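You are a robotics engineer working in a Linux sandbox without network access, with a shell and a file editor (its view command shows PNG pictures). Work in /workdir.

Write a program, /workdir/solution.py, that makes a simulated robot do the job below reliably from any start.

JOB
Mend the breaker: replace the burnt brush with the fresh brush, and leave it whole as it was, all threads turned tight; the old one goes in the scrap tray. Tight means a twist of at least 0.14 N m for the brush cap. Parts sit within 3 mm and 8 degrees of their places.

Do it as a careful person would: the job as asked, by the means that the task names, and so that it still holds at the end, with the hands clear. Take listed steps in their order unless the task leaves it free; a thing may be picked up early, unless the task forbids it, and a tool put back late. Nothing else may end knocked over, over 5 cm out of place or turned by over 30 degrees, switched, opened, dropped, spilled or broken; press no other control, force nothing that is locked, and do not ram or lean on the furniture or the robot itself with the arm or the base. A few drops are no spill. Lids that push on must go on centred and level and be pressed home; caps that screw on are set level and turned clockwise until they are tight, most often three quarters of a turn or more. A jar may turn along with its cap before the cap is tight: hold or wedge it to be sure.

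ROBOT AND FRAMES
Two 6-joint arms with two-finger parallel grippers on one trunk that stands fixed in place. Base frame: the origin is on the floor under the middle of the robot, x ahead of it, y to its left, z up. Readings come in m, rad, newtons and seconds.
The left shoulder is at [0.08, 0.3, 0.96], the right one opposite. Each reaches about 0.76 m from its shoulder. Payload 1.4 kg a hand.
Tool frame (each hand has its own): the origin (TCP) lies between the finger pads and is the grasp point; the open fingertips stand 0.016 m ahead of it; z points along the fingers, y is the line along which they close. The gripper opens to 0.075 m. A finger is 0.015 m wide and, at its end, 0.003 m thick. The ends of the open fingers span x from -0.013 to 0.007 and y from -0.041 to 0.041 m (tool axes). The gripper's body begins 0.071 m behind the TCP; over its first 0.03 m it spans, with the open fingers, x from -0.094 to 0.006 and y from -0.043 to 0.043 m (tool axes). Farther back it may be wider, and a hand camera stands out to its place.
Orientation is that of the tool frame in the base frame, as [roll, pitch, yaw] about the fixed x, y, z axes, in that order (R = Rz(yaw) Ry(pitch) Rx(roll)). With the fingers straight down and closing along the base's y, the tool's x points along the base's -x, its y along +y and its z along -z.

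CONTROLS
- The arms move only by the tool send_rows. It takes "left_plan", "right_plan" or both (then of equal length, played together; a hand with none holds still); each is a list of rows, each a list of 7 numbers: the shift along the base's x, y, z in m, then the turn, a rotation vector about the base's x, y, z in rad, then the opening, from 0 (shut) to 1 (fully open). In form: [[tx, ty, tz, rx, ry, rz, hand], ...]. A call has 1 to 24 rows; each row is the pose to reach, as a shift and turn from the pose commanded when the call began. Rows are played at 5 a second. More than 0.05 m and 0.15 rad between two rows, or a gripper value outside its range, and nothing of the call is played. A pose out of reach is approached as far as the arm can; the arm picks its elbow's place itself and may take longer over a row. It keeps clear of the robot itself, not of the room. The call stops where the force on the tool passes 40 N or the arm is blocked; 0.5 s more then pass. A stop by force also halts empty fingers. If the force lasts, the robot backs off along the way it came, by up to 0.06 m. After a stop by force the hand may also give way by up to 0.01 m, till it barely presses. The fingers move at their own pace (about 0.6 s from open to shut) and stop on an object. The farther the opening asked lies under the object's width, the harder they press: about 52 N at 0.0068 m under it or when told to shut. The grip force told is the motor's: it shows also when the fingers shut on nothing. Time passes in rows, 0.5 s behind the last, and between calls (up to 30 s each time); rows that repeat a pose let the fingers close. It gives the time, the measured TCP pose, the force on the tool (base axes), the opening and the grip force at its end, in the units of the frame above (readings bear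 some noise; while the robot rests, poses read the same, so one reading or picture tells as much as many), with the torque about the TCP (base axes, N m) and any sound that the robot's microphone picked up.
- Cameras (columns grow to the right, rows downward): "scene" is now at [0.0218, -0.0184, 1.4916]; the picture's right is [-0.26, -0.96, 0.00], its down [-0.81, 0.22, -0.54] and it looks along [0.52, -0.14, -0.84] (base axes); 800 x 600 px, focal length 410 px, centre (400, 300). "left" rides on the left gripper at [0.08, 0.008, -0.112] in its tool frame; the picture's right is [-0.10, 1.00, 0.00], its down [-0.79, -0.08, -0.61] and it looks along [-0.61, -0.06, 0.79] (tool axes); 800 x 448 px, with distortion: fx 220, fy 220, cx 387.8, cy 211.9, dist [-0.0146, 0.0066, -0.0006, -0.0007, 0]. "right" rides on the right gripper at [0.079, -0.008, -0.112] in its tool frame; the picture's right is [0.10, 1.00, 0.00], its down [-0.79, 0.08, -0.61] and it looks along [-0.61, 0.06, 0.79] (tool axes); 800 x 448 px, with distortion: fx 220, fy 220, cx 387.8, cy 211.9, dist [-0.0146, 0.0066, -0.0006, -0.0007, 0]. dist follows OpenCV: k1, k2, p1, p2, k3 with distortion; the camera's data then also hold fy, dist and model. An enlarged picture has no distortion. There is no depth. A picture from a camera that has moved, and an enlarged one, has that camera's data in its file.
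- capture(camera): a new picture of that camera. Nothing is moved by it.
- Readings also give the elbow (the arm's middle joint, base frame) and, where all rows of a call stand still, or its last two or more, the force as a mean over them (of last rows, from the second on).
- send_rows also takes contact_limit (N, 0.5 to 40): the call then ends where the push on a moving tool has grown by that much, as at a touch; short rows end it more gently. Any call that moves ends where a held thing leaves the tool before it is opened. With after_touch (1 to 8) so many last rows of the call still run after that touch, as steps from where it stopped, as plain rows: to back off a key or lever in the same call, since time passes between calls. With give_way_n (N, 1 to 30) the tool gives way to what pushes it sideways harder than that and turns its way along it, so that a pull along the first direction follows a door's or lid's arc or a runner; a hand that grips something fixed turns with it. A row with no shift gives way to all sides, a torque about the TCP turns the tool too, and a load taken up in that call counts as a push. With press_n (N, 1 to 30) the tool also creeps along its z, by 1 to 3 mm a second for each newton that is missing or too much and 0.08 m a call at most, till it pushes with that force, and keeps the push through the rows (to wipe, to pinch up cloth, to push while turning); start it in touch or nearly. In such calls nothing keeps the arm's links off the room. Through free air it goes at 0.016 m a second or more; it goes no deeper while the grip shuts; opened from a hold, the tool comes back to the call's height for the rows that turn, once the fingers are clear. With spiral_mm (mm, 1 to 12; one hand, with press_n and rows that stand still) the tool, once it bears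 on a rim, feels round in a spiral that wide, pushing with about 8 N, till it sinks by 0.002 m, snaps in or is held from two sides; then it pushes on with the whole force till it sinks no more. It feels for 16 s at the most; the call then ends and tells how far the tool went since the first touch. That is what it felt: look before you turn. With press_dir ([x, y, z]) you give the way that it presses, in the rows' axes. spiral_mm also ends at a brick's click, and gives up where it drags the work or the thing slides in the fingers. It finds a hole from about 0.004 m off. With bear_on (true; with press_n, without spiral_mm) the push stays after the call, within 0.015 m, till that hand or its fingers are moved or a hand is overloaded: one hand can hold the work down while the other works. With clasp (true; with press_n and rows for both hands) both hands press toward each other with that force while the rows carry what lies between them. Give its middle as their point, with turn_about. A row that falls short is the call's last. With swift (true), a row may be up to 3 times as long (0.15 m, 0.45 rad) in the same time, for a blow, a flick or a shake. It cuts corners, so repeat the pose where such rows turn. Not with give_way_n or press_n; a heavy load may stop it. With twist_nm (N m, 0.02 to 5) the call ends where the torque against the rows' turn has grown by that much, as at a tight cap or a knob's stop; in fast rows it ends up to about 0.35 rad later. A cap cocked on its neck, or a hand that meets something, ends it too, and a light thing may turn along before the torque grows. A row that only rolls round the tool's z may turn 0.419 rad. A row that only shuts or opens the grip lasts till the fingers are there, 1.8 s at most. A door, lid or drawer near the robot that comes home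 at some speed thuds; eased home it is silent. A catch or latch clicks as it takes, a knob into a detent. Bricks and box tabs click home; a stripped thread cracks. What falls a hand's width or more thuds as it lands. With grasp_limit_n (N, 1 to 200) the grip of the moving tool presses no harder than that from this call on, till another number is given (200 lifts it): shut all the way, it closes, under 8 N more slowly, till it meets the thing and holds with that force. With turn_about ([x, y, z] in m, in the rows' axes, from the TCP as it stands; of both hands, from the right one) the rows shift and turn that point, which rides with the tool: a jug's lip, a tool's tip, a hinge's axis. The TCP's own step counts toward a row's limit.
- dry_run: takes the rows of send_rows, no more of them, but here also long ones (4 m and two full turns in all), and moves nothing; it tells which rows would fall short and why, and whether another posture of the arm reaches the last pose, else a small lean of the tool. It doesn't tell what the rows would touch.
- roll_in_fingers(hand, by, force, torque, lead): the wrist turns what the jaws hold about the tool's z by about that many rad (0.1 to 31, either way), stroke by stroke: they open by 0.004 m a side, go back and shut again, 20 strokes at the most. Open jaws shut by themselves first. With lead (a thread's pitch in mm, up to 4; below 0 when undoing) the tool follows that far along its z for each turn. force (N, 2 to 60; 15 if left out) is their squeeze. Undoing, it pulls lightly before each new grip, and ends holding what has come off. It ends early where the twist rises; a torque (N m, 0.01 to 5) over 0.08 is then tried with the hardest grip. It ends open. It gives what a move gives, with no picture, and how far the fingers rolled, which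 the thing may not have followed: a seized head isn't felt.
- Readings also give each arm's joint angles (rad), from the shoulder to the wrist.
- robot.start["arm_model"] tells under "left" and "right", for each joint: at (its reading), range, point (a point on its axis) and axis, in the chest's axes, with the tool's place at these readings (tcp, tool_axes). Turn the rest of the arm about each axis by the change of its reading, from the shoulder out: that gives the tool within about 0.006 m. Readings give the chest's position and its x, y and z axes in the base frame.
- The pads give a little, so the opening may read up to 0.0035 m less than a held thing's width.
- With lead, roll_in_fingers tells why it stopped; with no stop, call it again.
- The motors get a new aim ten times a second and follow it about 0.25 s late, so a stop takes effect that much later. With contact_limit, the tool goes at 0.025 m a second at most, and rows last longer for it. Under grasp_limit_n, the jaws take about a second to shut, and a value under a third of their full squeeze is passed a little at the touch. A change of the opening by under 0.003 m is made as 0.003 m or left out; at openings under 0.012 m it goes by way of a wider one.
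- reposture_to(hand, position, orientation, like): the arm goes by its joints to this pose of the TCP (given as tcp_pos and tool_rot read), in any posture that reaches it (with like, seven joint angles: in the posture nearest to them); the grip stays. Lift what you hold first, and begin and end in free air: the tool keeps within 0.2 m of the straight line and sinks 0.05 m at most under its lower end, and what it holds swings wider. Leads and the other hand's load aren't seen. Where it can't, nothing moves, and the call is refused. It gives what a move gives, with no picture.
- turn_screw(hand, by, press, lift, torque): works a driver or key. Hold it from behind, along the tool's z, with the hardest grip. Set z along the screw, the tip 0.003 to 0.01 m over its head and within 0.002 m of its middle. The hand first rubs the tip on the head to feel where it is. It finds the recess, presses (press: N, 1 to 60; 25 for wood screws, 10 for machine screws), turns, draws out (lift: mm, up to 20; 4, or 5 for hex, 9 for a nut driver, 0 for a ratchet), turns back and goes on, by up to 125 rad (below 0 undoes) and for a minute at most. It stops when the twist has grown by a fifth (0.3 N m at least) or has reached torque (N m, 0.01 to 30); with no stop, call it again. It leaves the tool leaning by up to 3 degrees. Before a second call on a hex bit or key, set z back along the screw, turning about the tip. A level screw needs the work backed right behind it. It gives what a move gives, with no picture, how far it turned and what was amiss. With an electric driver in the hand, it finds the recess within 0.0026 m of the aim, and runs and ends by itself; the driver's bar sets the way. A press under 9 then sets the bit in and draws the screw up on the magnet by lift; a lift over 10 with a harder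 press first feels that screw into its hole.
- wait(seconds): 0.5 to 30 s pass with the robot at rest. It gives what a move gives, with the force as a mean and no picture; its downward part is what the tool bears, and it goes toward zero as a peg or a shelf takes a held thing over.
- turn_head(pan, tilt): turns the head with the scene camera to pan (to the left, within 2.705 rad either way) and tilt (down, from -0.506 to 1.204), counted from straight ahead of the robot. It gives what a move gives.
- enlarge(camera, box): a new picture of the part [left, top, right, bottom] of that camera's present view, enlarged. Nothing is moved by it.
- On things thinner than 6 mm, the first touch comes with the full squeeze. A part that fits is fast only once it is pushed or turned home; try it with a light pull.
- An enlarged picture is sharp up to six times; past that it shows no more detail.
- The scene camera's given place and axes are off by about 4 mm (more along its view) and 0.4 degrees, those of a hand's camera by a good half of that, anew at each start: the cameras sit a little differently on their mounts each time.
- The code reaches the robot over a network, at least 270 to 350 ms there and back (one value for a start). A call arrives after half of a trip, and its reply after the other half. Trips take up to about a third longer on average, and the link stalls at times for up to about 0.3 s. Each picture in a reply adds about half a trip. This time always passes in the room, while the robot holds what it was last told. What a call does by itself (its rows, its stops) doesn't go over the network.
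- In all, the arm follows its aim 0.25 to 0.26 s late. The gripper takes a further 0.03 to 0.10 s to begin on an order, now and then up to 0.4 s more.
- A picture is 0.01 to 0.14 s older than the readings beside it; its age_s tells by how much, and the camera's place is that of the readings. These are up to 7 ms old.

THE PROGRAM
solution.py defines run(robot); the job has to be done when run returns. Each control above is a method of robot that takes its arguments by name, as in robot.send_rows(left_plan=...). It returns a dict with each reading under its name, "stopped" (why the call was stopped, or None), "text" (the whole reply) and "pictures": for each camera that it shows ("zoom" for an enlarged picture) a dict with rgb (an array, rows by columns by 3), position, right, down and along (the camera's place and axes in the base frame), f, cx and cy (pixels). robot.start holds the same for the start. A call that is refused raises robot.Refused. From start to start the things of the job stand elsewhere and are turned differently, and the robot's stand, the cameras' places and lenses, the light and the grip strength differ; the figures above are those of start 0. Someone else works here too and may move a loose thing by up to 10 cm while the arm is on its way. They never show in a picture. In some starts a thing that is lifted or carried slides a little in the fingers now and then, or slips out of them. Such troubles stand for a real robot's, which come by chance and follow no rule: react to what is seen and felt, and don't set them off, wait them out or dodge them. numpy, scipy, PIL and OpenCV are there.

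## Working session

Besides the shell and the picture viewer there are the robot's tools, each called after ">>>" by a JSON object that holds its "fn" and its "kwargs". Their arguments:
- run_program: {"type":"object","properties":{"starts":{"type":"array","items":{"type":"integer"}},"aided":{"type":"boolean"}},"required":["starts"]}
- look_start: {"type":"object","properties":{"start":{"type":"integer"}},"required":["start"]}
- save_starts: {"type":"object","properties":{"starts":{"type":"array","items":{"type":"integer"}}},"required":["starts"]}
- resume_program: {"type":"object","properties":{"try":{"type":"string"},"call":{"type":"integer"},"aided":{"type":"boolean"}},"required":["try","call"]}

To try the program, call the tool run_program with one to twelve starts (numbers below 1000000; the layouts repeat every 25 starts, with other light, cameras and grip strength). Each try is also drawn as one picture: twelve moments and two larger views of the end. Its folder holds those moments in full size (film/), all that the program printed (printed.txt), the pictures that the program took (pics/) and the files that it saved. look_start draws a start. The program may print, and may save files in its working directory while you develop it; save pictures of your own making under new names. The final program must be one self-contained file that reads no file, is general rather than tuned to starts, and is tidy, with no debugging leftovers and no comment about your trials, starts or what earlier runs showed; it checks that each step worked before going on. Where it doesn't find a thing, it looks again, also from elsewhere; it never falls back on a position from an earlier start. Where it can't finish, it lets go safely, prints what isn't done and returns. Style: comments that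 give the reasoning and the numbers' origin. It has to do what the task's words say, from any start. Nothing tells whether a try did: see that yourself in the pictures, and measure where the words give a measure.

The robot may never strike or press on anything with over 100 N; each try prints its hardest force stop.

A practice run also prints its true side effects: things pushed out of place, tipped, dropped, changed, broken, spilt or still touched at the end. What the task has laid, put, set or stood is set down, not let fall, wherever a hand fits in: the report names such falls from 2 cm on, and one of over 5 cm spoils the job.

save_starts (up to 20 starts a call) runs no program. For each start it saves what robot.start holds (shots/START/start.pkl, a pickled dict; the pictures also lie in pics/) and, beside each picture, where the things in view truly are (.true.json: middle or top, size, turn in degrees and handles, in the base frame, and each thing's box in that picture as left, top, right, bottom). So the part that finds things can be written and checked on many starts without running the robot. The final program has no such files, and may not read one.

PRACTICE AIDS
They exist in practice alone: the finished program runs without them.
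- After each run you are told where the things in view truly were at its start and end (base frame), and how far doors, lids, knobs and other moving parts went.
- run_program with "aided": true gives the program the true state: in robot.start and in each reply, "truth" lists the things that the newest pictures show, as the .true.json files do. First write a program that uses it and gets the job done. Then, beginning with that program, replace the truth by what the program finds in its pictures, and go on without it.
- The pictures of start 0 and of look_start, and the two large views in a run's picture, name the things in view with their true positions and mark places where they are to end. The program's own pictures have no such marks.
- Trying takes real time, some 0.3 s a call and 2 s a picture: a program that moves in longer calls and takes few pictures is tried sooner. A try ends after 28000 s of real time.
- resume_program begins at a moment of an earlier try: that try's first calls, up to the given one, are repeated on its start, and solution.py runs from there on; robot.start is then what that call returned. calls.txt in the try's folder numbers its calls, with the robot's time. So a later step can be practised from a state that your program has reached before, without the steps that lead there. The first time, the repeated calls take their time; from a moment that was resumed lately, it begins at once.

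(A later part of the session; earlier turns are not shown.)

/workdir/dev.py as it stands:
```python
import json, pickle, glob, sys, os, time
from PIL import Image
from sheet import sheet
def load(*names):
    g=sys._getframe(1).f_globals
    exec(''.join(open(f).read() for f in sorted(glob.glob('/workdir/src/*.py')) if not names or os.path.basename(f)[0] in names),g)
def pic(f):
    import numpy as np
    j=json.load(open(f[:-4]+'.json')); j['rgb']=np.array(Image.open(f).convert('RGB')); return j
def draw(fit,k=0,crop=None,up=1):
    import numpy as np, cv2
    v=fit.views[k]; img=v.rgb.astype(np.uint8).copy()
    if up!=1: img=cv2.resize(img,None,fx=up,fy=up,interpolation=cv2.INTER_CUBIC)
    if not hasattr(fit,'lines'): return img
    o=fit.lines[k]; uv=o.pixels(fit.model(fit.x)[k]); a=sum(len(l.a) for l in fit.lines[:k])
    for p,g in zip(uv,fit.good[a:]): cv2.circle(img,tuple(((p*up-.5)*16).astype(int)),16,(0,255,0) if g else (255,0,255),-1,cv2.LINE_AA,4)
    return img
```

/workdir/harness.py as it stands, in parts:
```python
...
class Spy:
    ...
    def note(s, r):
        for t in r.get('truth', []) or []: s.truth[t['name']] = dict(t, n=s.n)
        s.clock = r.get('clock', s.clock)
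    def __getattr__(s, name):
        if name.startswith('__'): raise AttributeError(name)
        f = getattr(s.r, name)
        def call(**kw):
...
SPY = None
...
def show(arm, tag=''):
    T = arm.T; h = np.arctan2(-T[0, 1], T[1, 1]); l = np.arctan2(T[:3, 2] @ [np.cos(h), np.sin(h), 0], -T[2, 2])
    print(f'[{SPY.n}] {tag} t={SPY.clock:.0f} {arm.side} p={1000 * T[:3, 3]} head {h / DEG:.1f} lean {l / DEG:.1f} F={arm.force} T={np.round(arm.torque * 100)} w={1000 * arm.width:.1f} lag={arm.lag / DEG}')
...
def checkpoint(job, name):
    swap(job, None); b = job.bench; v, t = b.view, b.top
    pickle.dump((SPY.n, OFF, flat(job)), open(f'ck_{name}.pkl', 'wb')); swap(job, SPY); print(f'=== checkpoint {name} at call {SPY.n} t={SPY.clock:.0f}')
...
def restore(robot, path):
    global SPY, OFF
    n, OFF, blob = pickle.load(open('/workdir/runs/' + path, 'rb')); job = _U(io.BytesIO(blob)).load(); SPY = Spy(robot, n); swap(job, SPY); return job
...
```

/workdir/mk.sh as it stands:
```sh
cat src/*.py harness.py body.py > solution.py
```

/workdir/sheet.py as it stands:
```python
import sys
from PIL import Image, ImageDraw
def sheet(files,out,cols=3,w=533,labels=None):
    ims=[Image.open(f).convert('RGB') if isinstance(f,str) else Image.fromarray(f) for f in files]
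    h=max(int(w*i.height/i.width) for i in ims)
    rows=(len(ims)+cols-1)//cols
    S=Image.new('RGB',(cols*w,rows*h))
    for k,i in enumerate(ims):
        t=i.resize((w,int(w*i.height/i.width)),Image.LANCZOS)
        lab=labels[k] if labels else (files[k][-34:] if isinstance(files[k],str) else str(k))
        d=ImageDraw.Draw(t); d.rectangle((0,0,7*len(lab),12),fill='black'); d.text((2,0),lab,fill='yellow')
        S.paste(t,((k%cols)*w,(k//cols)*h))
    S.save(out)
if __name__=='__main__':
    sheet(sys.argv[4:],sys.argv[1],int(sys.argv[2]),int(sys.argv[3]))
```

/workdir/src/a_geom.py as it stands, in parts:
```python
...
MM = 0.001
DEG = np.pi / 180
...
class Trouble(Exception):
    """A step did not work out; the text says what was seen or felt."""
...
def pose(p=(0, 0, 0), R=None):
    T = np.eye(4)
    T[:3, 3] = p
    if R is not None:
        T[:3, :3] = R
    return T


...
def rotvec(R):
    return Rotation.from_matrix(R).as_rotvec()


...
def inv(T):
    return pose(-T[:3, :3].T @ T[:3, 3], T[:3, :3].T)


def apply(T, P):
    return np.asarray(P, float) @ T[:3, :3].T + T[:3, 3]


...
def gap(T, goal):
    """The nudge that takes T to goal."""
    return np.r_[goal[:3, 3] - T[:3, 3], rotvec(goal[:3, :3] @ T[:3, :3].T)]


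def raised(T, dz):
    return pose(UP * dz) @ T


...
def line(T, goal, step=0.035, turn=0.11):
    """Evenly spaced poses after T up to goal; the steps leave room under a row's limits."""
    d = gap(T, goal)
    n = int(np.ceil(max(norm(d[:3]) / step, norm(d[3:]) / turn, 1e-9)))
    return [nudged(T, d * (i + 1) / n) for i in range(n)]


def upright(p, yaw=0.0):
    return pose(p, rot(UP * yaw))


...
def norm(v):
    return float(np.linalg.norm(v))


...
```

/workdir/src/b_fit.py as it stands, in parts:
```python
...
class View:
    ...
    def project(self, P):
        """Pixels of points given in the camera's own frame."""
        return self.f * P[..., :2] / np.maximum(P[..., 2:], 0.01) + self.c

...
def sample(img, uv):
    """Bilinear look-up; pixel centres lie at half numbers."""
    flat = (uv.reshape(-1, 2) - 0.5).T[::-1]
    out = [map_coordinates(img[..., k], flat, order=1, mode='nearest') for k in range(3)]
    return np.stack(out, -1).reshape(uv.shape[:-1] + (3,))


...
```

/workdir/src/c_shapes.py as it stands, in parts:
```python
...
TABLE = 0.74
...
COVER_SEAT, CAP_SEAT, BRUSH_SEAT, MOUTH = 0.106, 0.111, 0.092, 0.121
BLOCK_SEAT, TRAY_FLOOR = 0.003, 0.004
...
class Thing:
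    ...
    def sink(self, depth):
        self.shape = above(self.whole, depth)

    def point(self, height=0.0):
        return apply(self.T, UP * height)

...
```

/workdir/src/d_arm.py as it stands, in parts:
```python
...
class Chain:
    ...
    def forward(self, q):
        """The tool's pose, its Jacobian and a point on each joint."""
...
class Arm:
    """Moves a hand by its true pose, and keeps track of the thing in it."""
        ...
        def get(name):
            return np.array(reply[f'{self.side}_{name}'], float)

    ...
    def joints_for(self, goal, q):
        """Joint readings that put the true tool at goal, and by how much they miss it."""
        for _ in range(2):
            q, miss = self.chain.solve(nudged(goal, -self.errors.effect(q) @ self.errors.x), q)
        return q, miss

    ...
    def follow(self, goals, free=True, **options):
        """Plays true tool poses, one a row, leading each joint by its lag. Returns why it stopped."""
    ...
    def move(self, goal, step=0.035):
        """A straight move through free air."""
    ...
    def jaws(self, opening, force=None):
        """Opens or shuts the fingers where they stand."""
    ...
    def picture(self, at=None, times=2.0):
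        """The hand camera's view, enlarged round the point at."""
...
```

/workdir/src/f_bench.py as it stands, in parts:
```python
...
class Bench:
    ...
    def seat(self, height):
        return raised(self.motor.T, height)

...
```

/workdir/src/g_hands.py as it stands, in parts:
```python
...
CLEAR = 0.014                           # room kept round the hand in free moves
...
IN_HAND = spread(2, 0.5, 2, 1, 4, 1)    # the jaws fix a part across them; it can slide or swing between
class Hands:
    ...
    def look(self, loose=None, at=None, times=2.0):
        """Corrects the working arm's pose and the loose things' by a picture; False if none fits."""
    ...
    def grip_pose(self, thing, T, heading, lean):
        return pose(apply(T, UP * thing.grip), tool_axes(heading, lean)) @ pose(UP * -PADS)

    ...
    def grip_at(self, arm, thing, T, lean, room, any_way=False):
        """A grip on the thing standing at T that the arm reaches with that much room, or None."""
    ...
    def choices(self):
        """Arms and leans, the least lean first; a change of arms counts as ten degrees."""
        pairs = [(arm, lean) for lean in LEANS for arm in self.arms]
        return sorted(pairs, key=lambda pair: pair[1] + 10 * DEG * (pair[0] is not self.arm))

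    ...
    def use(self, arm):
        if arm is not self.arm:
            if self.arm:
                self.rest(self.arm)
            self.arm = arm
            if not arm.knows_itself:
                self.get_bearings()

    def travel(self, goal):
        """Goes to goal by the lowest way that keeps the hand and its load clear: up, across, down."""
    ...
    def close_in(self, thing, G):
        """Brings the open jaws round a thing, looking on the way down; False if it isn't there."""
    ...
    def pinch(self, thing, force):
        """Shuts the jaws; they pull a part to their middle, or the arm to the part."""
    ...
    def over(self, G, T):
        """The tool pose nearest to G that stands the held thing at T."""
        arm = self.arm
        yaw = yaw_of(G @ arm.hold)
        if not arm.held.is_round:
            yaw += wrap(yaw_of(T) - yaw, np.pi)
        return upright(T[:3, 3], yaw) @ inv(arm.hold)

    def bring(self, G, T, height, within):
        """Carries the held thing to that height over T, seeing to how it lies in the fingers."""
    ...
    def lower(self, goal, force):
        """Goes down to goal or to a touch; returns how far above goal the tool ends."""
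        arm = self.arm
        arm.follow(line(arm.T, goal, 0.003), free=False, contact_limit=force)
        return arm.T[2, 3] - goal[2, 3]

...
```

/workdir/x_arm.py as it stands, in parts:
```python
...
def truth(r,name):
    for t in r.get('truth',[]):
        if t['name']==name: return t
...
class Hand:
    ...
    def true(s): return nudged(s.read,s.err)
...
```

```bash
cd /workdir && python3 - <<'EOF'
s=open('harness.py').read()
s=s.replace("""        for t in r.get('truth', []) or []: s.truth[t['name']] = dict(t, n=s.n)
""","""        for t in r.get('truth', []) or []:
            o = s.truth.get(t['name'])
            if o and 'centre' in t and t['name'] in ('brush leaflet', 'red tray', 'scrap tray') and norm(np.subtract(o['centre'], t['centre'])) > 0.003: print(f'   [{s.n}] MOVED', t['name'], o['n'], o['centre'], t['centre'])
            s.truth[t['name']] = dict(t, n=s.n)
""")
open('harness.py','w').write(s)
EOF
python3 - <<'EOF'
import json,glob
d=json.load(open(glob.glob('/workdir/shots/0/pics/*scene.true.json')[0])); d=d if isinstance(d,list) else d.get('things',d)
for t in d: print(t)
EOF
ls runs/014_start0/pics | grep true | head -3; sed -n 150,160p runs/014_start0/calls.txt | cut -c1-200
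cat >> src/h_job.py <<'EOF'
    def fit_fresh_brush(self):
        fresh = self.bench.fresh
        T = self.bench.seat(BRUSH_SEAT)
        for arm, lean in self.choices():
            G = self.grip_at(arm, fresh, fresh.T, lean, CLEAR)
            H = None if G is None else self.grip_at(arm, fresh, T, lean, 0)
            if H is not None:
                break
        else:
            raise Trouble('no arm reaches the fresh brush and the holder')
        print('fresh', arm.side, lean / DEG)
        self.use(arm)
        if not (self.close_in(fresh, G) and self.pinch(fresh, 20)):
            raise Trouble('the fresh brush is not gripped')
        show(arm, 'gripped')
        arm.move(raised(arm.T, 0.025), 0.006)
        fresh.sink(0)
        self.bring(H, T, MOUTH - BRUSH_SEAT + 0.004, 0.6 * MM)
        show(arm, 'over')
        return H, T

EOF
cat > body.py <<'EOF'
def run(robot):
    job=restore(robot,'014_start0/ck_burnt.pkl'); b=job.bench; arm=job.arm
    job.travel(job.grip_pose(b.fresh,b.seat(BRUSH_SEAT+0.02),job.broadside,10*DEG)); job.look()
    v=arm.picture(b.motor.point(MOUTH),6); pickle.dump((v,arm.T@arm.mount,b.motor.T),open('slot.pkl','wb')) if 0 else None
    cam=arm.T@arm.mount
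    g=np.stack(np.meshgrid(np.arange(-400,400),-np.arange(-400,400)),-1)*0.05*MM
    P=apply(b.motor.T,np.dstack([g,np.full((800,800),MOUTH)]))
    im=sample(v.rgb,v.project(apply(inv(cam),P))).astype(np.uint8).copy()
    for k in range(0,800,100): im[k,::8]=(0,255,0); im[::8,k]=(0,255,0)
    cv2.imwrite('slot.png',im[...,::-1])
    H,T=job.fit_fresh_brush(); job.H=H
    checkpoint(job,'over')
EOF
sh mk.sh
```

```text
{'name': 'fresh brush', 'centre': [0.435, -0.08, 0.765], 'size': [0.017, 0.01, 0.044], 'yaw': -81.0, 'tilt': 0, 'foot_top_z': [0.743, 0.787], 'box': [369, 313, 379, 327]}
{'name': 'brush cover', 'centre': [0.393, 0.055, 0.866], 'size': [0.051, 0.051, 0.04], 'yaw': -81.0, 'tilt': 0, 'foot_top_z': [0.846, 0.886], 'box': [284, 313, 318, 349]}
{'name': 'scrap', 'top': [0.288, -0.063, 0.744], 'size': [0.104, 0.084], 'yaw': -75.0}
{'name': 'red tray', 'centre': [0.276, 0.376, 0.758], 'size': [0.216, 0.3, 0.036], 'yaw': -81.0, 'tilt': 0, 'foot_top_z': [0.74, 0.776], 'box': [56, 363, 213, 534]}
{'name': 'scrap tray', 'centre': [0.288, -0.063, 0.754], 'size': [0.11, 0.09, 0.028], 'yaw': -75.0, 'tilt': 0, 'foot_top_z': [0.74, 0.768], 'box': [348, 358, 420, 428]}
{'name': 'brush leaflet', 'centre': [0.622, 0.11, 0.873], 'size': [0.42, 0.193, 0.265], 'yaw': -85.0, 'tilt': 0, 'foot_top_z': [0.74, 1.005], 'box': [104, 140, 376, 340]}
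150 244.2 s send_rows
151 245.2 s send_rows
152 250.7 s send_rows
153 252.3 s send_rows
154 253.5 s send_rows
155 257.2 s send_rows
156 258.2 s send_rows
157 258.5 s enlarge
158 259.7 s send_rows
159 260.0 s enlarge
160 261.2 s send_rows
```

>>> {"fn": "resume_program", "kwargs": {"try": "runs/014_start0", "call": 196, "aided": true}}

```text
start 0: the program ran to its end; ended at 352 s after 39 calls; force stops 0; side effects: br new is still touched; picture: runs/015_start0/film.png
truly, at the start (base frame, m): fresh brush middle [0.435, -0.08, 0.765], turned -81.0 degrees; brush cover middle [0.393, 0.055, 0.866], turned -81.0 degrees; scrap top [0.288, -0.063, 0.744], turned -75.0 degrees; red tray middle [0.276, 0.376, 0.758], turned -81.0 degrees; scrap tray middle [0.288, -0.063, 0.754], turned -75.0 degrees; brush leaflet middle [0.622, 0.11, 0.873], turned -85.0 degrees
truly, at the end (base frame, m): fresh brush middle [0.393, 0.058, 0.89], turned -81.0 degrees; brush cap middle [0.509, 0.476, 0.755], turned -129.0 degrees; brush cover middle [0.525, 0.388, 0.76], turned -81.0 degrees; burnt brush middle [0.286, -0.059, 0.766], turned -41.0 degrees; scrap top [0.288, -0.063, 0.744], turned -75.0 degrees; scrap tray middle [0.288, -0.063, 0.754], turned -75.0 degrees; brush leaflet middle [0.614, 0.062, 0.873], turned -81.0 degrees; red tray middle [0.276, 0.376, 0.758], turned -81.0 degrees
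   [199] look left d=[-0.5 -0.2 -0.1][-0.  -0.1 -0.1] [('motor', 470, 0.9)]
fresh right 14.999999999999998
   [208] look right d=[-12.2  11.6   2.8][ 2.5 -3.3 -1.3] [('motor', 162, 0.87)]
   [209] look right d=[-1.3  0.4  0.2][-0.1 -0.4 -0.2] [('motor', 356, 0.92)]
   [212] look right d=[-2.4 -1.2  0.8][-0.1 -0.2  0.1] [('motor', 379, 0.83), ('fresh brush', 46, 0.96)] fresh brush moved [ 0.8 -0.2  0. ][-0.   0.   1.4] vs truth [ 0.1 -0.  -0.1] tilt 0.1/0 yaw 101/-81.0
   [214] look right d=[ 0.1  0.1 -0.1][-0.1 -0.   0.1] [('motor', 325, 0.74), ('fresh brush', 55, 0.95)] fresh brush moved [ 0.2 -0.   0. ][-0.   0.  -0.9] vs truth [ 0.3 -0.  -0.1] tilt 0.1/0 yaw 100/-81.0
[219] gripped t=334 right p=[426.6 -80.1 793.8] head 9.8 lean 15.2 F=[-0.5 -0.5  0.8] T=[-1.  1. -1.] w=16.3 lag=[-0.1 -0.   0.2 -0.4 -0.1 -0.2]
   [224] look right d=[-2.  -1.6 -2.2][-0.1  0.  -0. ] [('motor', 450, 0.89), ('fresh brush', 67, 1.0)] fresh brush moved [-0.8 -1.7 -2.3][-0.3 -0.8  0.1] vs truth [ 0.8  0.3 -0.1] tilt 0.6/0 yaw 99/-81.0
   [227] look right d=[-0.4 -0.1 -0.3][0. 0. 0.] [('motor', 453, 0.91), ('fresh brush', 67, 0.99)] fresh brush moved [-0.5 -0.1 -0.4][-0.1  0.3  0. ] vs truth [ 0.6 -0.5 -0.4] tilt 0.7/1 yaw 99/-81.0
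[235] over t=352 right p=[384.1  56.2 918. ] head 9.2 lean 15.2 F=[ 0.   0.4 -0.1] T=[-3.  2.  0.] w=16.3 lag=[ 0.2  0.6  0.8 -0.3 -0.1  0.4]
=== checkpoint over at call 235 t=352
```

```bash
cd /workdir && python3 sheet.py v/a.png 2 800 runs/015_start0/slot.png runs/015_start0/fit_0227_ok.jpg runs/015_start0/fit_0214_ok.jpg runs/014_start0/fit_0175_ok.jpg
```

```text
(no output)
```

View /workdir/v/a.png

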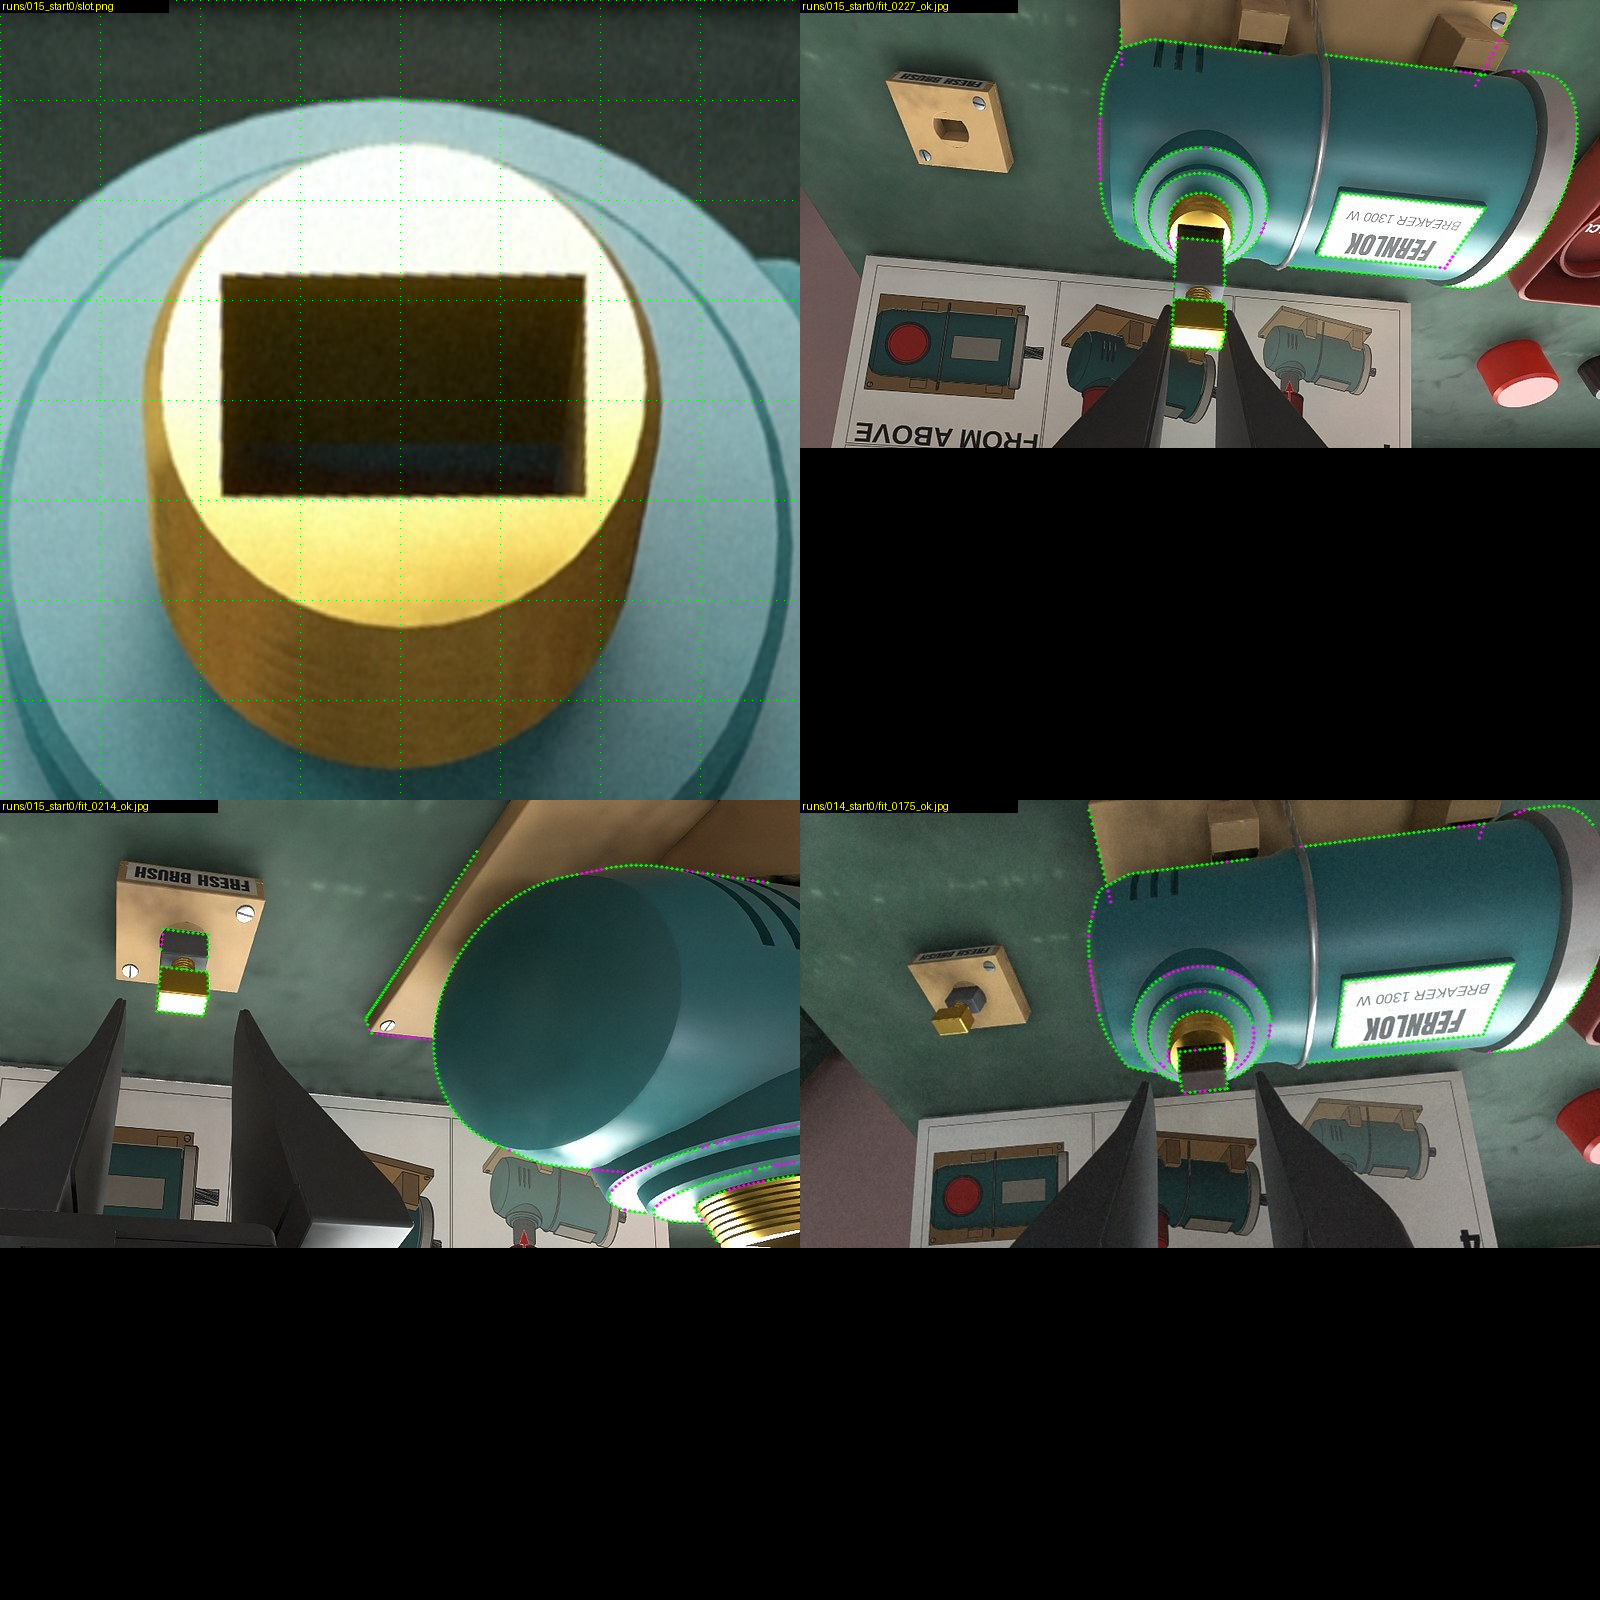

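```bash
cd /workdir && head -3 runs/015_start0/calls.txt; tail -3 runs/015_start0/calls.txt
cat > body.py <<'EOF'
def run(robot):
    job=restore(robot,'015_start0/ck_over.pkl'); b=job.bench; arm=job.arm; H=job.H; T=b.seat(BRUSH_SEAT); f=b.fresh
    def tip(tag): print(f'[{SPY.n}] {tag} t={SPY.clock:.0f} tip', 1000*apply(inv(b.motor.T),f.point())-[0,0,122], 'tilt', rotvec(b.motor.T[:3,:3].T@f.T[:3,:3]@np.diag([-1,-1,1]))/DEG,'F',arm.force,'w',round(1000*arm.width,1))
    arm.jaws(0,200)
    for off in ((0,0),(2,0),(0,2),(-2,-2)):
        T2=T@pose([off[0]*MM,off[1]*MM,0])
        job.look({f:IN_HAND})
        for i in range(3):
            arm.move(raised(job.over(H,T2),0.033)); tip('hover')
        job.lower(raised(job.over(H,T2),0.022),5); tip('lowered')
        job.look({f:IN_HAND}); tip('seen')
        if f.point()[2]-TABLE>0.119:
            arm.follow([arm.T]*2,free=False,press_n=10,spiral_mm=5,press_dir=[0,0,-1]); tip('spiral'); print(arm.text[:600].split('clock')[0])
            f.sink(max(0,0.122+TABLE-f.point()[2])); job.look({f:IN_HAND}); tip('seen')
        arm.follow(line(arm.T,raised(job.over(H,T),0.04),0.005),free=False); f.sink(0); tip('out')
EOF
sh mk.sh
```

```text
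1 1.1 s send_rows
2 3.0 s send_rows
3 4.2 s send_rows
233 349.8 s send_rows
234 350.8 s send_rows
235 351.8 s send_rows
```

>>> {"fn": "resume_program", "kwargs": {"try": "runs/015_start0", "call": 235, "aided": true}}

```text
start 0: the program ran to its end; ended at 422 s after 33 calls; force stops 0; side effects: br new is still touched; picture: runs/016_start0/film.png
truly, at the start (base frame, m): fresh brush middle [0.435, -0.08, 0.765], turned -81.0 degrees; brush cover middle [0.393, 0.055, 0.866], turned -81.0 degrees; scrap top [0.288, -0.063, 0.744], turned -75.0 degrees; red tray middle [0.276, 0.376, 0.758], turned -81.0 degrees; scrap tray middle [0.288, -0.063, 0.754], turned -75.0 degrees; brush leaflet middle [0.622, 0.11, 0.873], turned -85.0 degrees
truly, at the end (base frame, m): fresh brush middle [0.419, 0.086, 0.909], turned -80.0 degrees; brush cap middle [0.509, 0.476, 0.755], turned -129.0 degrees; brush cover middle [0.525, 0.388, 0.76], turned -81.0 degrees; burnt brush middle [0.286, -0.059, 0.766], turned -41.0 degrees; scrap top [0.288, -0.063, 0.744], turned -75.0 degrees; brush leaflet middle [0.614, 0.062, 0.873], turned -81.0 degrees; red tray middle [0.276, 0.376, 0.758], turned -81.0 degrees; scrap tray middle [0.288, -0.063, 0.754], turned -75.0 degrees
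rush', 70, 0.99)] fresh brush moved [-6.3 -2.2 -0.3][-1.2  6.8  0.1] vs truth [ 1.  -0.6 -1.5] tilt 6.7/7 yaw 99/-81.0
[254] hover t=390 tip [ 6.2 -6.5  0. ] tilt [-2.2 -0.5 -0.2] F [2.3 1.6 0.4] w 15.8
[255] hover t=391 tip [ 10.5 -16.   -1.4] tilt [-3.7 -2.   0. ] F [-0.5 -0.6  0.6] w 15.8
[256] hover t=392 tip [-1.9  4.5  6.8] tilt [0.6 0.4 0. ] F [2.1 2.7 0.3] w 15.8
   [257] NOTE ["stopped in row 3 (right hand): the force on the tool changed by as much as was asked; the commanded pose now lies on the row's line, as far along as the tool got"]
[257] lowered t=394 tip [-1.4  4.4 -0. ] tilt [ 0.4  0.2 -0. ] F [ 0.2  1.4 -0.1] w 15.8
   [258] look right d=[-0.5  0.3  0.2][-0.   0.1  0. ] [('motor', 457, 0.9), ('fresh brush', 69, 0.97)] fresh brush moved [-0.5  0.3 -0.1][-0.1  0.4  0. ] vs truth [ 1.5 -0.4 -1.4] tilt 0.2/0 yaw 99/-81.0
[258] seen t=394 tip [-2.1  3.9 -0.3] tilt [-0.   0.2 -0. ] F [ 0.2  1.4 -0.1] w 15.8
[259] spiral t=413 tip [-4.1  8.7 -1.3] tilt [5.1 3.6 0.1] F [1.4 0.4 6.9] w 15.8

   [260] look right d=[-0.1  0.4  0.7][ 0.2  0.1 -0. ] [('motor', 430, 0.9), ('fresh brush', 68, 0.97)] fresh brush moved [-1.1  0.4  0.4][-0.2  1.8  0. ] vs truth [ 0.7  0.2 -0.6] tilt 5.1/7 yaw 99/-81.0
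[260] seen t=413 tip [-4.7  7.5 -0.4] tilt [3.3 3.8 0. ] F [1.4 0.4 6.9] w 15.8
[261] out t=415 tip [ 0.4  1.1 -1.2] tilt [ 0.3 -0.3 -0.5] F [-2.3 -2.   2.6] w 15.8
   [262] look right d=[0.9 1.1 0.3][ 0.2 -0.1 -0. ] [('motor', 448, 0.88), ('fresh brush', 68, 0.94)] fresh brush moved [3.1 1.7 0.4][ 0.8 -3.4 -0. ] vs truth [ 1.4  0.3 -0.7] tilt 3.2/2 yaw 98/-82.0
[263] hover t=417 tip [  0.4  -1.1 -19. ] tilt [-0.2 -1.6 -0.3] F [2.2 1.2 0.3] w 15.8
[264] hover t=418 tip [  0.4  -1.7 -17.8] tilt [-0.5 -1.2 -0.3] F [ 5.7  4.  -0.3] w 15.8
[265] hover t=419 tip [  0.1  -1.8 -10.3] tilt [-0.5 -0.9 -0.1] F [ 0.6 -1.7 -1.8] w 15.8
   [266] NOTE ["stopped in row 1 (right hand): the force on the tool changed by as much as was asked; the commanded pose now lies on the row's line, as far along as the tool got"]
[266] lowered t=420 tip [-1.5  1.7 -8.5] tilt [ 0.4 -0.5 -0.2] F [ 0.2 -1.4 -0.3] w 15.8
   [267] look right d=[ 0.9 -1.7 -0.3][-0.1  0.  -0.1] [('motor', 452, 0.87), ('fresh brush', 65, 0.95)] fresh brush moved [ 4.5 -1.2  0.4][ 0.9 -6.2 -0. ] vs truth [ 2.3  0.4 -0.3] tilt 6.8/1 yaw 99/-81.0
[267] seen t=420 tip [ 0.4  5.9 -8. ] tilt [ 6.7 -0.6 -0.3] F [ 0.2 -1.4 -0.3] w 15.8
[268] out t=422 tip [-12.9  16.9  -7.2] tilt [4.6 2.8 0.5] F [ 0.8  1.7 -1.1] w 15.8
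```

```bash
cd /workdir && cut -c1-250 runs/016_start0/printed.txt | head -32
```

```text
   [237] look right d=[ 0.   0.3 -0.1][-0. -0. -0.] [('motor', 465, 0.9), ('fresh brush', 69, 0.96)] fresh brush moved [-0.2  0.2 -0.6][-0.3  1.3  0.1] vs truth [ 0.7 -0.4 -1. ] tilt 1.7/1 yaw 99/-81.0
[238] hover t=354 tip [ 1.5 -0.4 -5.1] tilt [-0.6 -0.5 -0.2] F [3.7 2.4 0. ] w 15.8
[239] hover t=355 tip [ 0.2 -1.3  4.1] tilt [-0.3 -0.2  0.1] F [-2.3 -3.1 -0.8] w 15.8
[240] hover t=356 tip [-0.8  0.3  3.2] tilt [0.1 0.  0. ] F [2.9 3.2 0.1] w 15.8
[241] lowered t=358 tip [ 0.6 -0.6 -2.8] tilt [0.3 0.  0.1] F [2.7 2.6 1. ] w 15.8
   [242] look right d=[-0.3  0.9  0.2][0.  0.1 0. ] [('motor', 459, 0.85), ('fresh brush', 66, 0.94)] fresh brush moved [1.8 1.4 0.3][ 0.7 -3.3  0. ] vs truth [ 2.   0.6 -0.8] tilt 3.7/2 yaw 99/-81.0
[242] seen t=358 tip [-0.7  1.5 -2.6] tilt [3.7 0.2 0. ] F [2.7 2.6 1. ] w 15.8
[243] spiral t=378 tip [ -0.9   4.3 -31.7] tilt [6.3 1.8 0.6] F [2.1 1.7 8. ] w 15.8

   [244] look right d=[ 0.4 -0.3  0.8][ 0.2 -0.1 -0.1] [('motor', 419, 0.81), ('fresh brush', 39, 0.87)] fresh brush moved [-0.7 -0.2  1.2][ 0.1  0.9 -0. ] vs truth [ 1.5  0.2 -0.7] tilt 5.9/3 yaw 100/-80.0
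[244] seen t=378 tip [ -0.8   3.6 -30.4] tilt [5.5 2.1 0.5] F [2.1 1.7 8. ] w 15.8
[245] out t=381 tip [  1.4   0.5 -15.1] tilt [-0.8 -0.4 -0.6] F [-0.2 -0.4 -0.7] w 15.8
   [246] look right d=[ 1.   0.5 -0.1][ 0.1 -0.2 -0.1] [('motor', 463, 0.87), ('fresh brush', 66, 0.74)] fresh brush moved [ 2.5  0.7 -0. ][ 0.4 -2.3 -0. ] vs truth [ 1.9 -0.1 -1.1] tilt 1.7/3 yaw 99/-82.0
[247] hover t=383 tip [  0.6   3.2 -16.3] tilt [ 0.4  0.2 -0.2] F [-1.3 -1.4 -0.5] w 15.8
[248] hover t=384 tip [ -0.1   3.  -14.8] tilt [ 0.1  0.2 -0.2] F [1.6 1.4 0.9] w 15.8
[249] hover t=385 tip [ 0.1  3.4 -7. ] tilt [ 0.3  0.2 -0.1] F [2.8 1.7 0.2] w 15.8
[250] lowered t=386 tip [ -1.8   5.7 -12.2] tilt [1.  0.8 0.1] F [ 3.6  2.6 -0.5] w 15.8
   [251] look right d=[ 0.7 -0.2 -0.9][ 0.1 -0.2 -0.1] [('motor', 465, 0.87), ('fresh brush', 65, 0.8)] fresh brush moved [ 2.2  0.  -0.9][ 0.4 -2.1 -0.1] vs truth [ 2.8 -0.1 -1.2] tilt 2.5/5 yaw 99/-81.0
[251] seen t=386 tip [  0.5   4.7 -17.1] tilt [ 2.4  0.4 -0.1] F [ 3.6  2.6 -0.5] w 15.8
[252] out t=389 tip [ 1.5 -4.8  8.9] tilt [1.4 1.5 0.3] F [1.6 2.6 0.1] w 15.8
   [253] look right d=[-1.6 -1.3 -0.7][-0.2  0.1  0.1] [('motor', 474, 0.92), ('fresh brush', 70, 0.99)] fresh brush moved [-6.3 -2.2 -0.3][-1.2  6.8  0.1] vs truth [ 1.  -0.6 -1.5] tilt 6.7/7 yaw 99/-81.0
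[254] hover t=390 tip [ 6.2 -6.5  0. ] tilt [-2.2 -0.5 -0.2] F [2.3 1.6 0.4] w 15.8
[255] hover t=391 tip [ 10.5 -16.   -1.4] tilt [-3.7 -2.   0. ] F [-0.5 -0.6  0.6] w 15.8
[256] hover t=392 tip [-1.9  4.5  6.8] tilt [0.6 0.4 0. ] F [2.1 2.7 0.3] w 15.8
   [257] NOTE ["stopped in row 3 (right hand): the force on the tool changed by as much as was asked; the commanded pose now lies on the row's line, as far along as the tool got"]
[257] lowered t=394 tip [-1.4  4.4 -0. ] tilt [ 0.4  0.2 -0. ] F [ 0.2  1.4 -0.1] w 15.8
   [258] look right d=[-0.5  0.3  0.2][-0.   0.1  0. ] [('motor', 457, 0.9), ('fresh brush', 69, 0.97)] fresh brush moved [-0.5  0.3 -0.1][-0.1  0.4  0. ] vs truth [ 1.5 -0.4 -1.4] tilt 0.2/0 yaw 99/-81.0
[258] seen t=394 tip [-2.1  3.9 -0.3] tilt [-0.   0.2 -0. ] F [ 0.2  1.4 -0.1] w 15.8
[259] spiral t=413 tip [-4.1  8.7 -1.3] tilt [5.1 3.6 0.1] F [1.4 0.4 6.9] w 15.8

   [260] look right d=[-0.1  0.4  0.7][ 0.2  0.1 -0. ] [('motor', 430, 0.9), ('fresh brush', 68, 0.97)] fresh brush moved [-1.1  0.4  0.4][-0.2  1.8  0. ] vs truth [ 0.7  0.2 -0.6] tilt 5.1/7 yaw 99/-81.0
[260] seen t=413 tip [-4.7  7.5 -0.4] tilt [3.3 3.8 0. ] F [1.4 0.4 6.9] w 15.8
```

```bash
cd /workdir && cat > off.py <<'EOF'
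# offline access to checkpoints
from dev import *
import io
def boot():
    g=sys._getframe(1).f_globals
    exec(''.join(open(f).read() for f in sorted(glob.glob('/workdir/src/*.py')))+open('/workdir/harness.py').read(),g)
    class R: start={}; Refused=Exception
    g['ck']=lambda p: g['restore'](R(),p)
EOF
cat > t1.py <<'EOF'
from off import *
boot()
job=ck('015_start0/ck_over.pkl'); a=job.arm
print(a.side,a.q/DEG,'lo',a.chain.low/DEG,'hi',a.chain.high/DEG)
T,J,_=a.chain.forward(a.q); np.set_printoptions(precision=3)
print(np.linalg.svd(J*[[1],[1],[1],[.2],[.2],[.2]])[1]); print(gap(T,a.read))
print(np.linalg.inv(J)[:,:3]*MM/DEG)
l=job.arms[0]; q=l.joints_for(a.T,l.chain.home)[0]; print(q/DEG,np.linalg.svd(l.chain.forward(q)[1]*[[1],[1],[1],[.2],[.2],[.2]])[1])
EOF
python3 t1.py
```

```text
right [45.1 54.6 38.4 78.2 96.5 33.9] lo [-148.  -88.    2.  -88.    2. -118.] hi [173. 118. 175.  88. 178. 118.]
[0.634 0.554 0.31  0.225 0.156 0.028]
[ 0. -0. -0.  0. -0. -0.]
[[-0.082  0.082 -0.   ]
 [ 0.354  0.369  0.097]
 [-0.661 -0.689 -0.413]
 [ 0.298  0.33   0.316]
 [-0.012  0.012 -0.   ]
 [-0.082  0.081 -0.   ]]
[34.398 34.008 74.471 66.481 99.924 39.237] [0.606 0.488 0.301 0.228 0.149 0.064]
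```

```bash
cd /workdir && cat > body.py <<'EOF'
def run(robot):
    job=restore(robot,'015_start0/ck_over.pkl'); b=job.bench; arm=job.arm; H=job.H; T=b.seat(BRUSH_SEAT); f=b.fresh
    np.set_printoptions(precision=2)
    log=[]
    send=Arm.send
    def spy(s,rows,**o):
        q0=s.q; r=send(s,rows,**o); log.append((q0,np.array(rows),s.q,s.read)); return r
    Arm.send=spy
    G=raised(job.over(H,T),0.06)
    for i in range(14):
        if i==8: G=raised(G,-0.005)
        q0=arm.q; lag0=arm.lag; want=arm.joints_for(G,arm.q)[0]
        arm.move(G)
        print('err',np.round(1000*gap(G,arm.T)[:3],1),'row',np.round(1000*log[-1][1][-1][:3],1),'want',(want-q0)/DEG,'got',(arm.q-q0)/DEG,'lag0',lag0/DEG)
    pickle.dump(log,open('log.pkl','wb'))
EOF
sh mk.sh
```

```text
(no output)
```

>>> {"fn": "resume_program", "kwargs": {"try": "runs/015_start0", "call": 235, "aided": true}}

```text
start 0: the program ran to its end; ended at 367 s after 14 calls; force stops 0; side effects: br new is still touched; picture: runs/017_start0/film.png
truly, at the start (base frame, m): fresh brush middle [0.435, -0.08, 0.765], turned -81.0 degrees; brush cover middle [0.393, 0.055, 0.866], turned -81.0 degrees; scrap top [0.288, -0.063, 0.744], turned -75.0 degrees; red tray middle [0.276, 0.376, 0.758], turned -81.0 degrees; scrap tray middle [0.288, -0.063, 0.754], turned -75.0 degrees; brush leaflet middle [0.622, 0.11, 0.873], turned -85.0 degrees
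truly, at the end (base frame, m): fresh brush middle [0.391, 0.054, 0.909], turned -81.0 degrees; brush cap middle [0.509, 0.476, 0.755], turned -129.0 degrees; brush cover middle [0.525, 0.388, 0.76], turned -81.0 degrees; burnt brush middle [0.286, -0.059, 0.766], turned -41.0 degrees; scrap top [0.288, -0.063, 0.744], turned -75.0 degrees; brush leaflet middle [0.614, 0.062, 0.873], turned -81.0 degrees; scrap tray middle [0.288, -0.063, 0.754], turned -75.0 degrees; red tray middle [0.276, 0.376, 0.758], turned -81.0 degrees
err [ 6.4  7.4 -2.7] row [12.4  7.7 30.9] want [ -0.09   7.11 -19.76   9.75   0.1   -0.06] got [ -0.04   6.31 -17.35   9.45   0.12   0.01] lag0 [ 0.23  0.57  0.75 -0.34 -0.15  0.37]
err [8.8 9.8 1.9] row [ 0.6 -1.6  1.2] want [-0.08  0.25 -1.2   0.3  -0.03 -0.08] got [ 0.   -1.23  1.43 -1.58  0.01 -0.01] lag0 [ 0.02  0.98 -1.76  0.6   0.06  0.13]
err [ 7.6  9.1 -0.2] row [ 0.1 -1.3 -0.3] want [-0.09  1.46 -2.67  1.88 -0.04 -0.07] got [-0.17  0.89 -1.24  1.02 -0.05  0.03] lag0 [-0.12  1.32 -1.87  1.39 -0.02 -0.07]
err [ 7.1  8.8 -1.9] row [ 0.9 -1.5  0.2] want [-0.12  0.56 -1.31  0.85  0.   -0.1 ] got [-0.04 -0.77  1.86 -0.96 -0.02 -0.02] lag0 [-0.13  0.87 -1.27  0.88 -0.1  -0.21]
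err [ 6.2  8.  -3.3] row [ 1.  -1.1  1.3] want [-0.13  1.28 -3.15  1.82  0.02 -0.07] got [-0.05  1.25 -2.15  1.5  -0.03 -0.08] lag0 [-0.23  1.25 -2.15  1.36 -0.08 -0.32]
err [8.8 8.4 0.3] row [ 1.2 -0.8  1.5] want [-0.13  0.01 -0.85  0.32  0.06  0.01] got [-0.17 -0.77  0.71 -0.89  0.03 -0.06] lag0 [-0.29  0.6  -1.06  0.61  0.   -0.34]
err [ 5.9  5.3 -1.2] row [-0.9  0.3  0.3] want [ 0.03  0.76 -1.6   1.2   0.02  0.08] got [-0.    0.12  0.03  1.    0.06  0.14] lag0 [-0.25  0.97 -1.34  1.05  0.12 -0.26]
err [8.  7.7 1.8] row [0.1 1.6 0.6] want [ 0.03  0.61 -1.53  0.21 -0.04 -0.07] got [ 0.08 -0.19 -0.27 -0.59 -0.11 -0.05] lag0 [-0.17  0.9  -1.38  0.55  0.14 -0.07]
err [ 0.4 -0.4  2.5] row [-9.  -8.1 -0.5] want [ 0.03 -1.63  4.6  -0.12  0.03  0.02] got [ 0.01 -0.87  2.52  0.8   0.14  0.05] lag0 [-0.13  0.98 -1.19  0.85  0.08 -0.18]
err [2.5 1.9 7.4] row [-0.3  2.  -1.2] want [ 0.03 -0.74  2.03 -0.88 -0.12 -0.04] got [ 0.05 -0.71  0.28 -0.53 -0.08 -0.09] lag0 [-0.07 -0.96  1.6  -0.41  0.07 -0.15]
err [0.5 0.2 2.5] row [-1.9 -0.3 -3.5] want [ 0.04 -0.06  1.8  -0.39 -0.03  0.06] got [-0.01  0.27  0.62  0.23 -0.08  0.  ] lag0 [-0.03 -0.6   1.43 -0.63 -0.17 -0.16]
err [ 0.1 -0.5  1.1] row [-0.3 -0.1 -1.3] want [ 0.04 -0.29  1.14 -0.59  0.06  0.05] got [ 0.   -0.36  0.97 -0.42  0.08  0.02] lag0 [ 0.05 -0.75  1.15 -0.76 -0.18  0.  ]
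err [ 0.  -0.5 -1. ] row [-0.5  0.7 -2.2] want [ 0.04  0.04  0.2  -0.2  -0.03  0.03] got [ 0.09 -0.36  1.21 -0.75 -0.07 -0.02] lag0 [ 0.11 -0.54  0.65 -0.54 -0.04  0.11]
err [ 0.  -0.8  0.2] row [-0.7 -0.2 -1.5] want [ 0.05  0.38 -0.97  0.54  0.05  0.05] got [ 0.05  0.5  -1.21  0.83  0.07  0.07] lag0 [ 0.11 -0.16  0.05 -0.17 -0.07  0.17]
```

```bash
cd /workdir && cat > t2.py <<'EOF'
from off import *
boot()
job=ck('015_start0/ck_over.pkl'); b=job.bench
pos=set()
for s in range(20):
    d=json.load(open(glob.glob(f'shots/{s}/pics/*scene.true.json')[0])); d=d if isinstance(d,list) else d.get('things',d)
    pos.add(tuple([t for t in d if t['name']=='brush cover'][0]['centre'][:2]))
print(sorted(pos))
for a in job.arms: a.errors.x[:]=0
for p in sorted(pos):
    M=upright([*p,TABLE],-81*DEG); B=M@pose([.14,.02,BLOCK_SEAT])
    for a in job.arms:
        out=[]
        for lean in range(10,51,10):
            r=[]
            for T in (B,raised(M,BRUSH_SEAT+0.045)):
                q,m=a.joints_for(job.grip_pose(b.fresh,T,9*DEG,lean*DEG),a.chain.home)
                r.append('  --- ' if m>1e-4 else f'{q[2]/DEG:3.0f}/{np.minimum(q-a.chain.low,a.chain.high-q).min()/DEG:2.0f}')
            out.append(f'{lean}: '+' '.join(r))
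        print(p,a.side[0],' | '.join(out))
EOF
python3 t2.py
```

```text
[(0.393, 0.055), (0.443, -0.045), (0.443, 0.005), (0.443, 0.055), (0.443, 0.105), (0.443, 0.155), (0.493, 0.105)]
(0.393, 0.055) l 10:   ---   74/22 | 20:  47/32  85/32 | 30:  62/45  95/43 | 40:  73/53 105/54 | 50:  82/44 114/48
(0.393, 0.055) r 10:  84/47  28/ 3 | 20:  99/63  57/24 | 30: 111/64  74/39 | 40: 122/53  88/54 | 50: 132/43 100/54
(0.443, -0.045) l 10:   ---    ---  | 20:   ---   27/ 7 | 30:   ---   53/25 | 40:   ---   68/39 | 50:   ---   79/46
(0.443, -0.045) r 10:  82/46  52/15 | 20:  97/64  72/32 | 30: 111/64  88/48 | 40: 123/52 101/64 | 50: 133/42 114/61
(0.443, 0.005) l 10:   ---   33/ 4 | 20:   ---   56/21 | 30:   ---   71/35 | 40:   ---   83/47 | 50:  46/44  94/48
(0.443, 0.005) r 10:  75/43  22/ 0 | 20:  92/61  58/26 | 30: 106/69  76/43 | 40: 118/57  91/59 | 50: 128/47 104/61
(0.443, 0.055) l 10:   ---   55/14 | 20:   ---   71/28 | 30:  41/36  84/41 | 40:  59/53  96/54 | 50:  71/46 106/51
(0.443, 0.055) r 10:  65/38   ---  | 20:  84/57  31/13 | 30:  99/74  60/35 | 40: 111/64  78/53 | 50: 121/54  92/57
(0.443, 0.105) l 10:   ---   67/20 | 20:  48/34  82/33 | 30:  65/50  94/46 | 40:  78/57 105/60 | 50:  88/48 116/54
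(0.443, 0.105) r 10:  51/31   ---  | 20:  73/51   ---  | 30:  89/69  31/21 | 40: 102/71  60/44 | 50: 113/62  77/55
(0.443, 0.155) l 10:  47/27  76/24 | 20:  67/44  89/37 | 30:  81/59 101/50 | 40:  92/59 113/62 | 50: 101/51 123/52
(0.443, 0.155) r 10:   ---    ---  | 20:  58/43   ---  | 30:  77/62   ---  | 40:  91/68  23/21 | 50: 102/62  56/52
(0.493, 0.105) l 10:   ---   41/ 9 | 20:   ---   64/28 | 30:  42/40  80/43 | 40:  62/58  94/58 | 50:  75/51 106/57
(0.493, 0.105) r 10:   ---    ---  | 20:  50/40   ---  | 30:  73/62   ---  | 40:  88/71  40/37 | 50: 101/69  64/58
```

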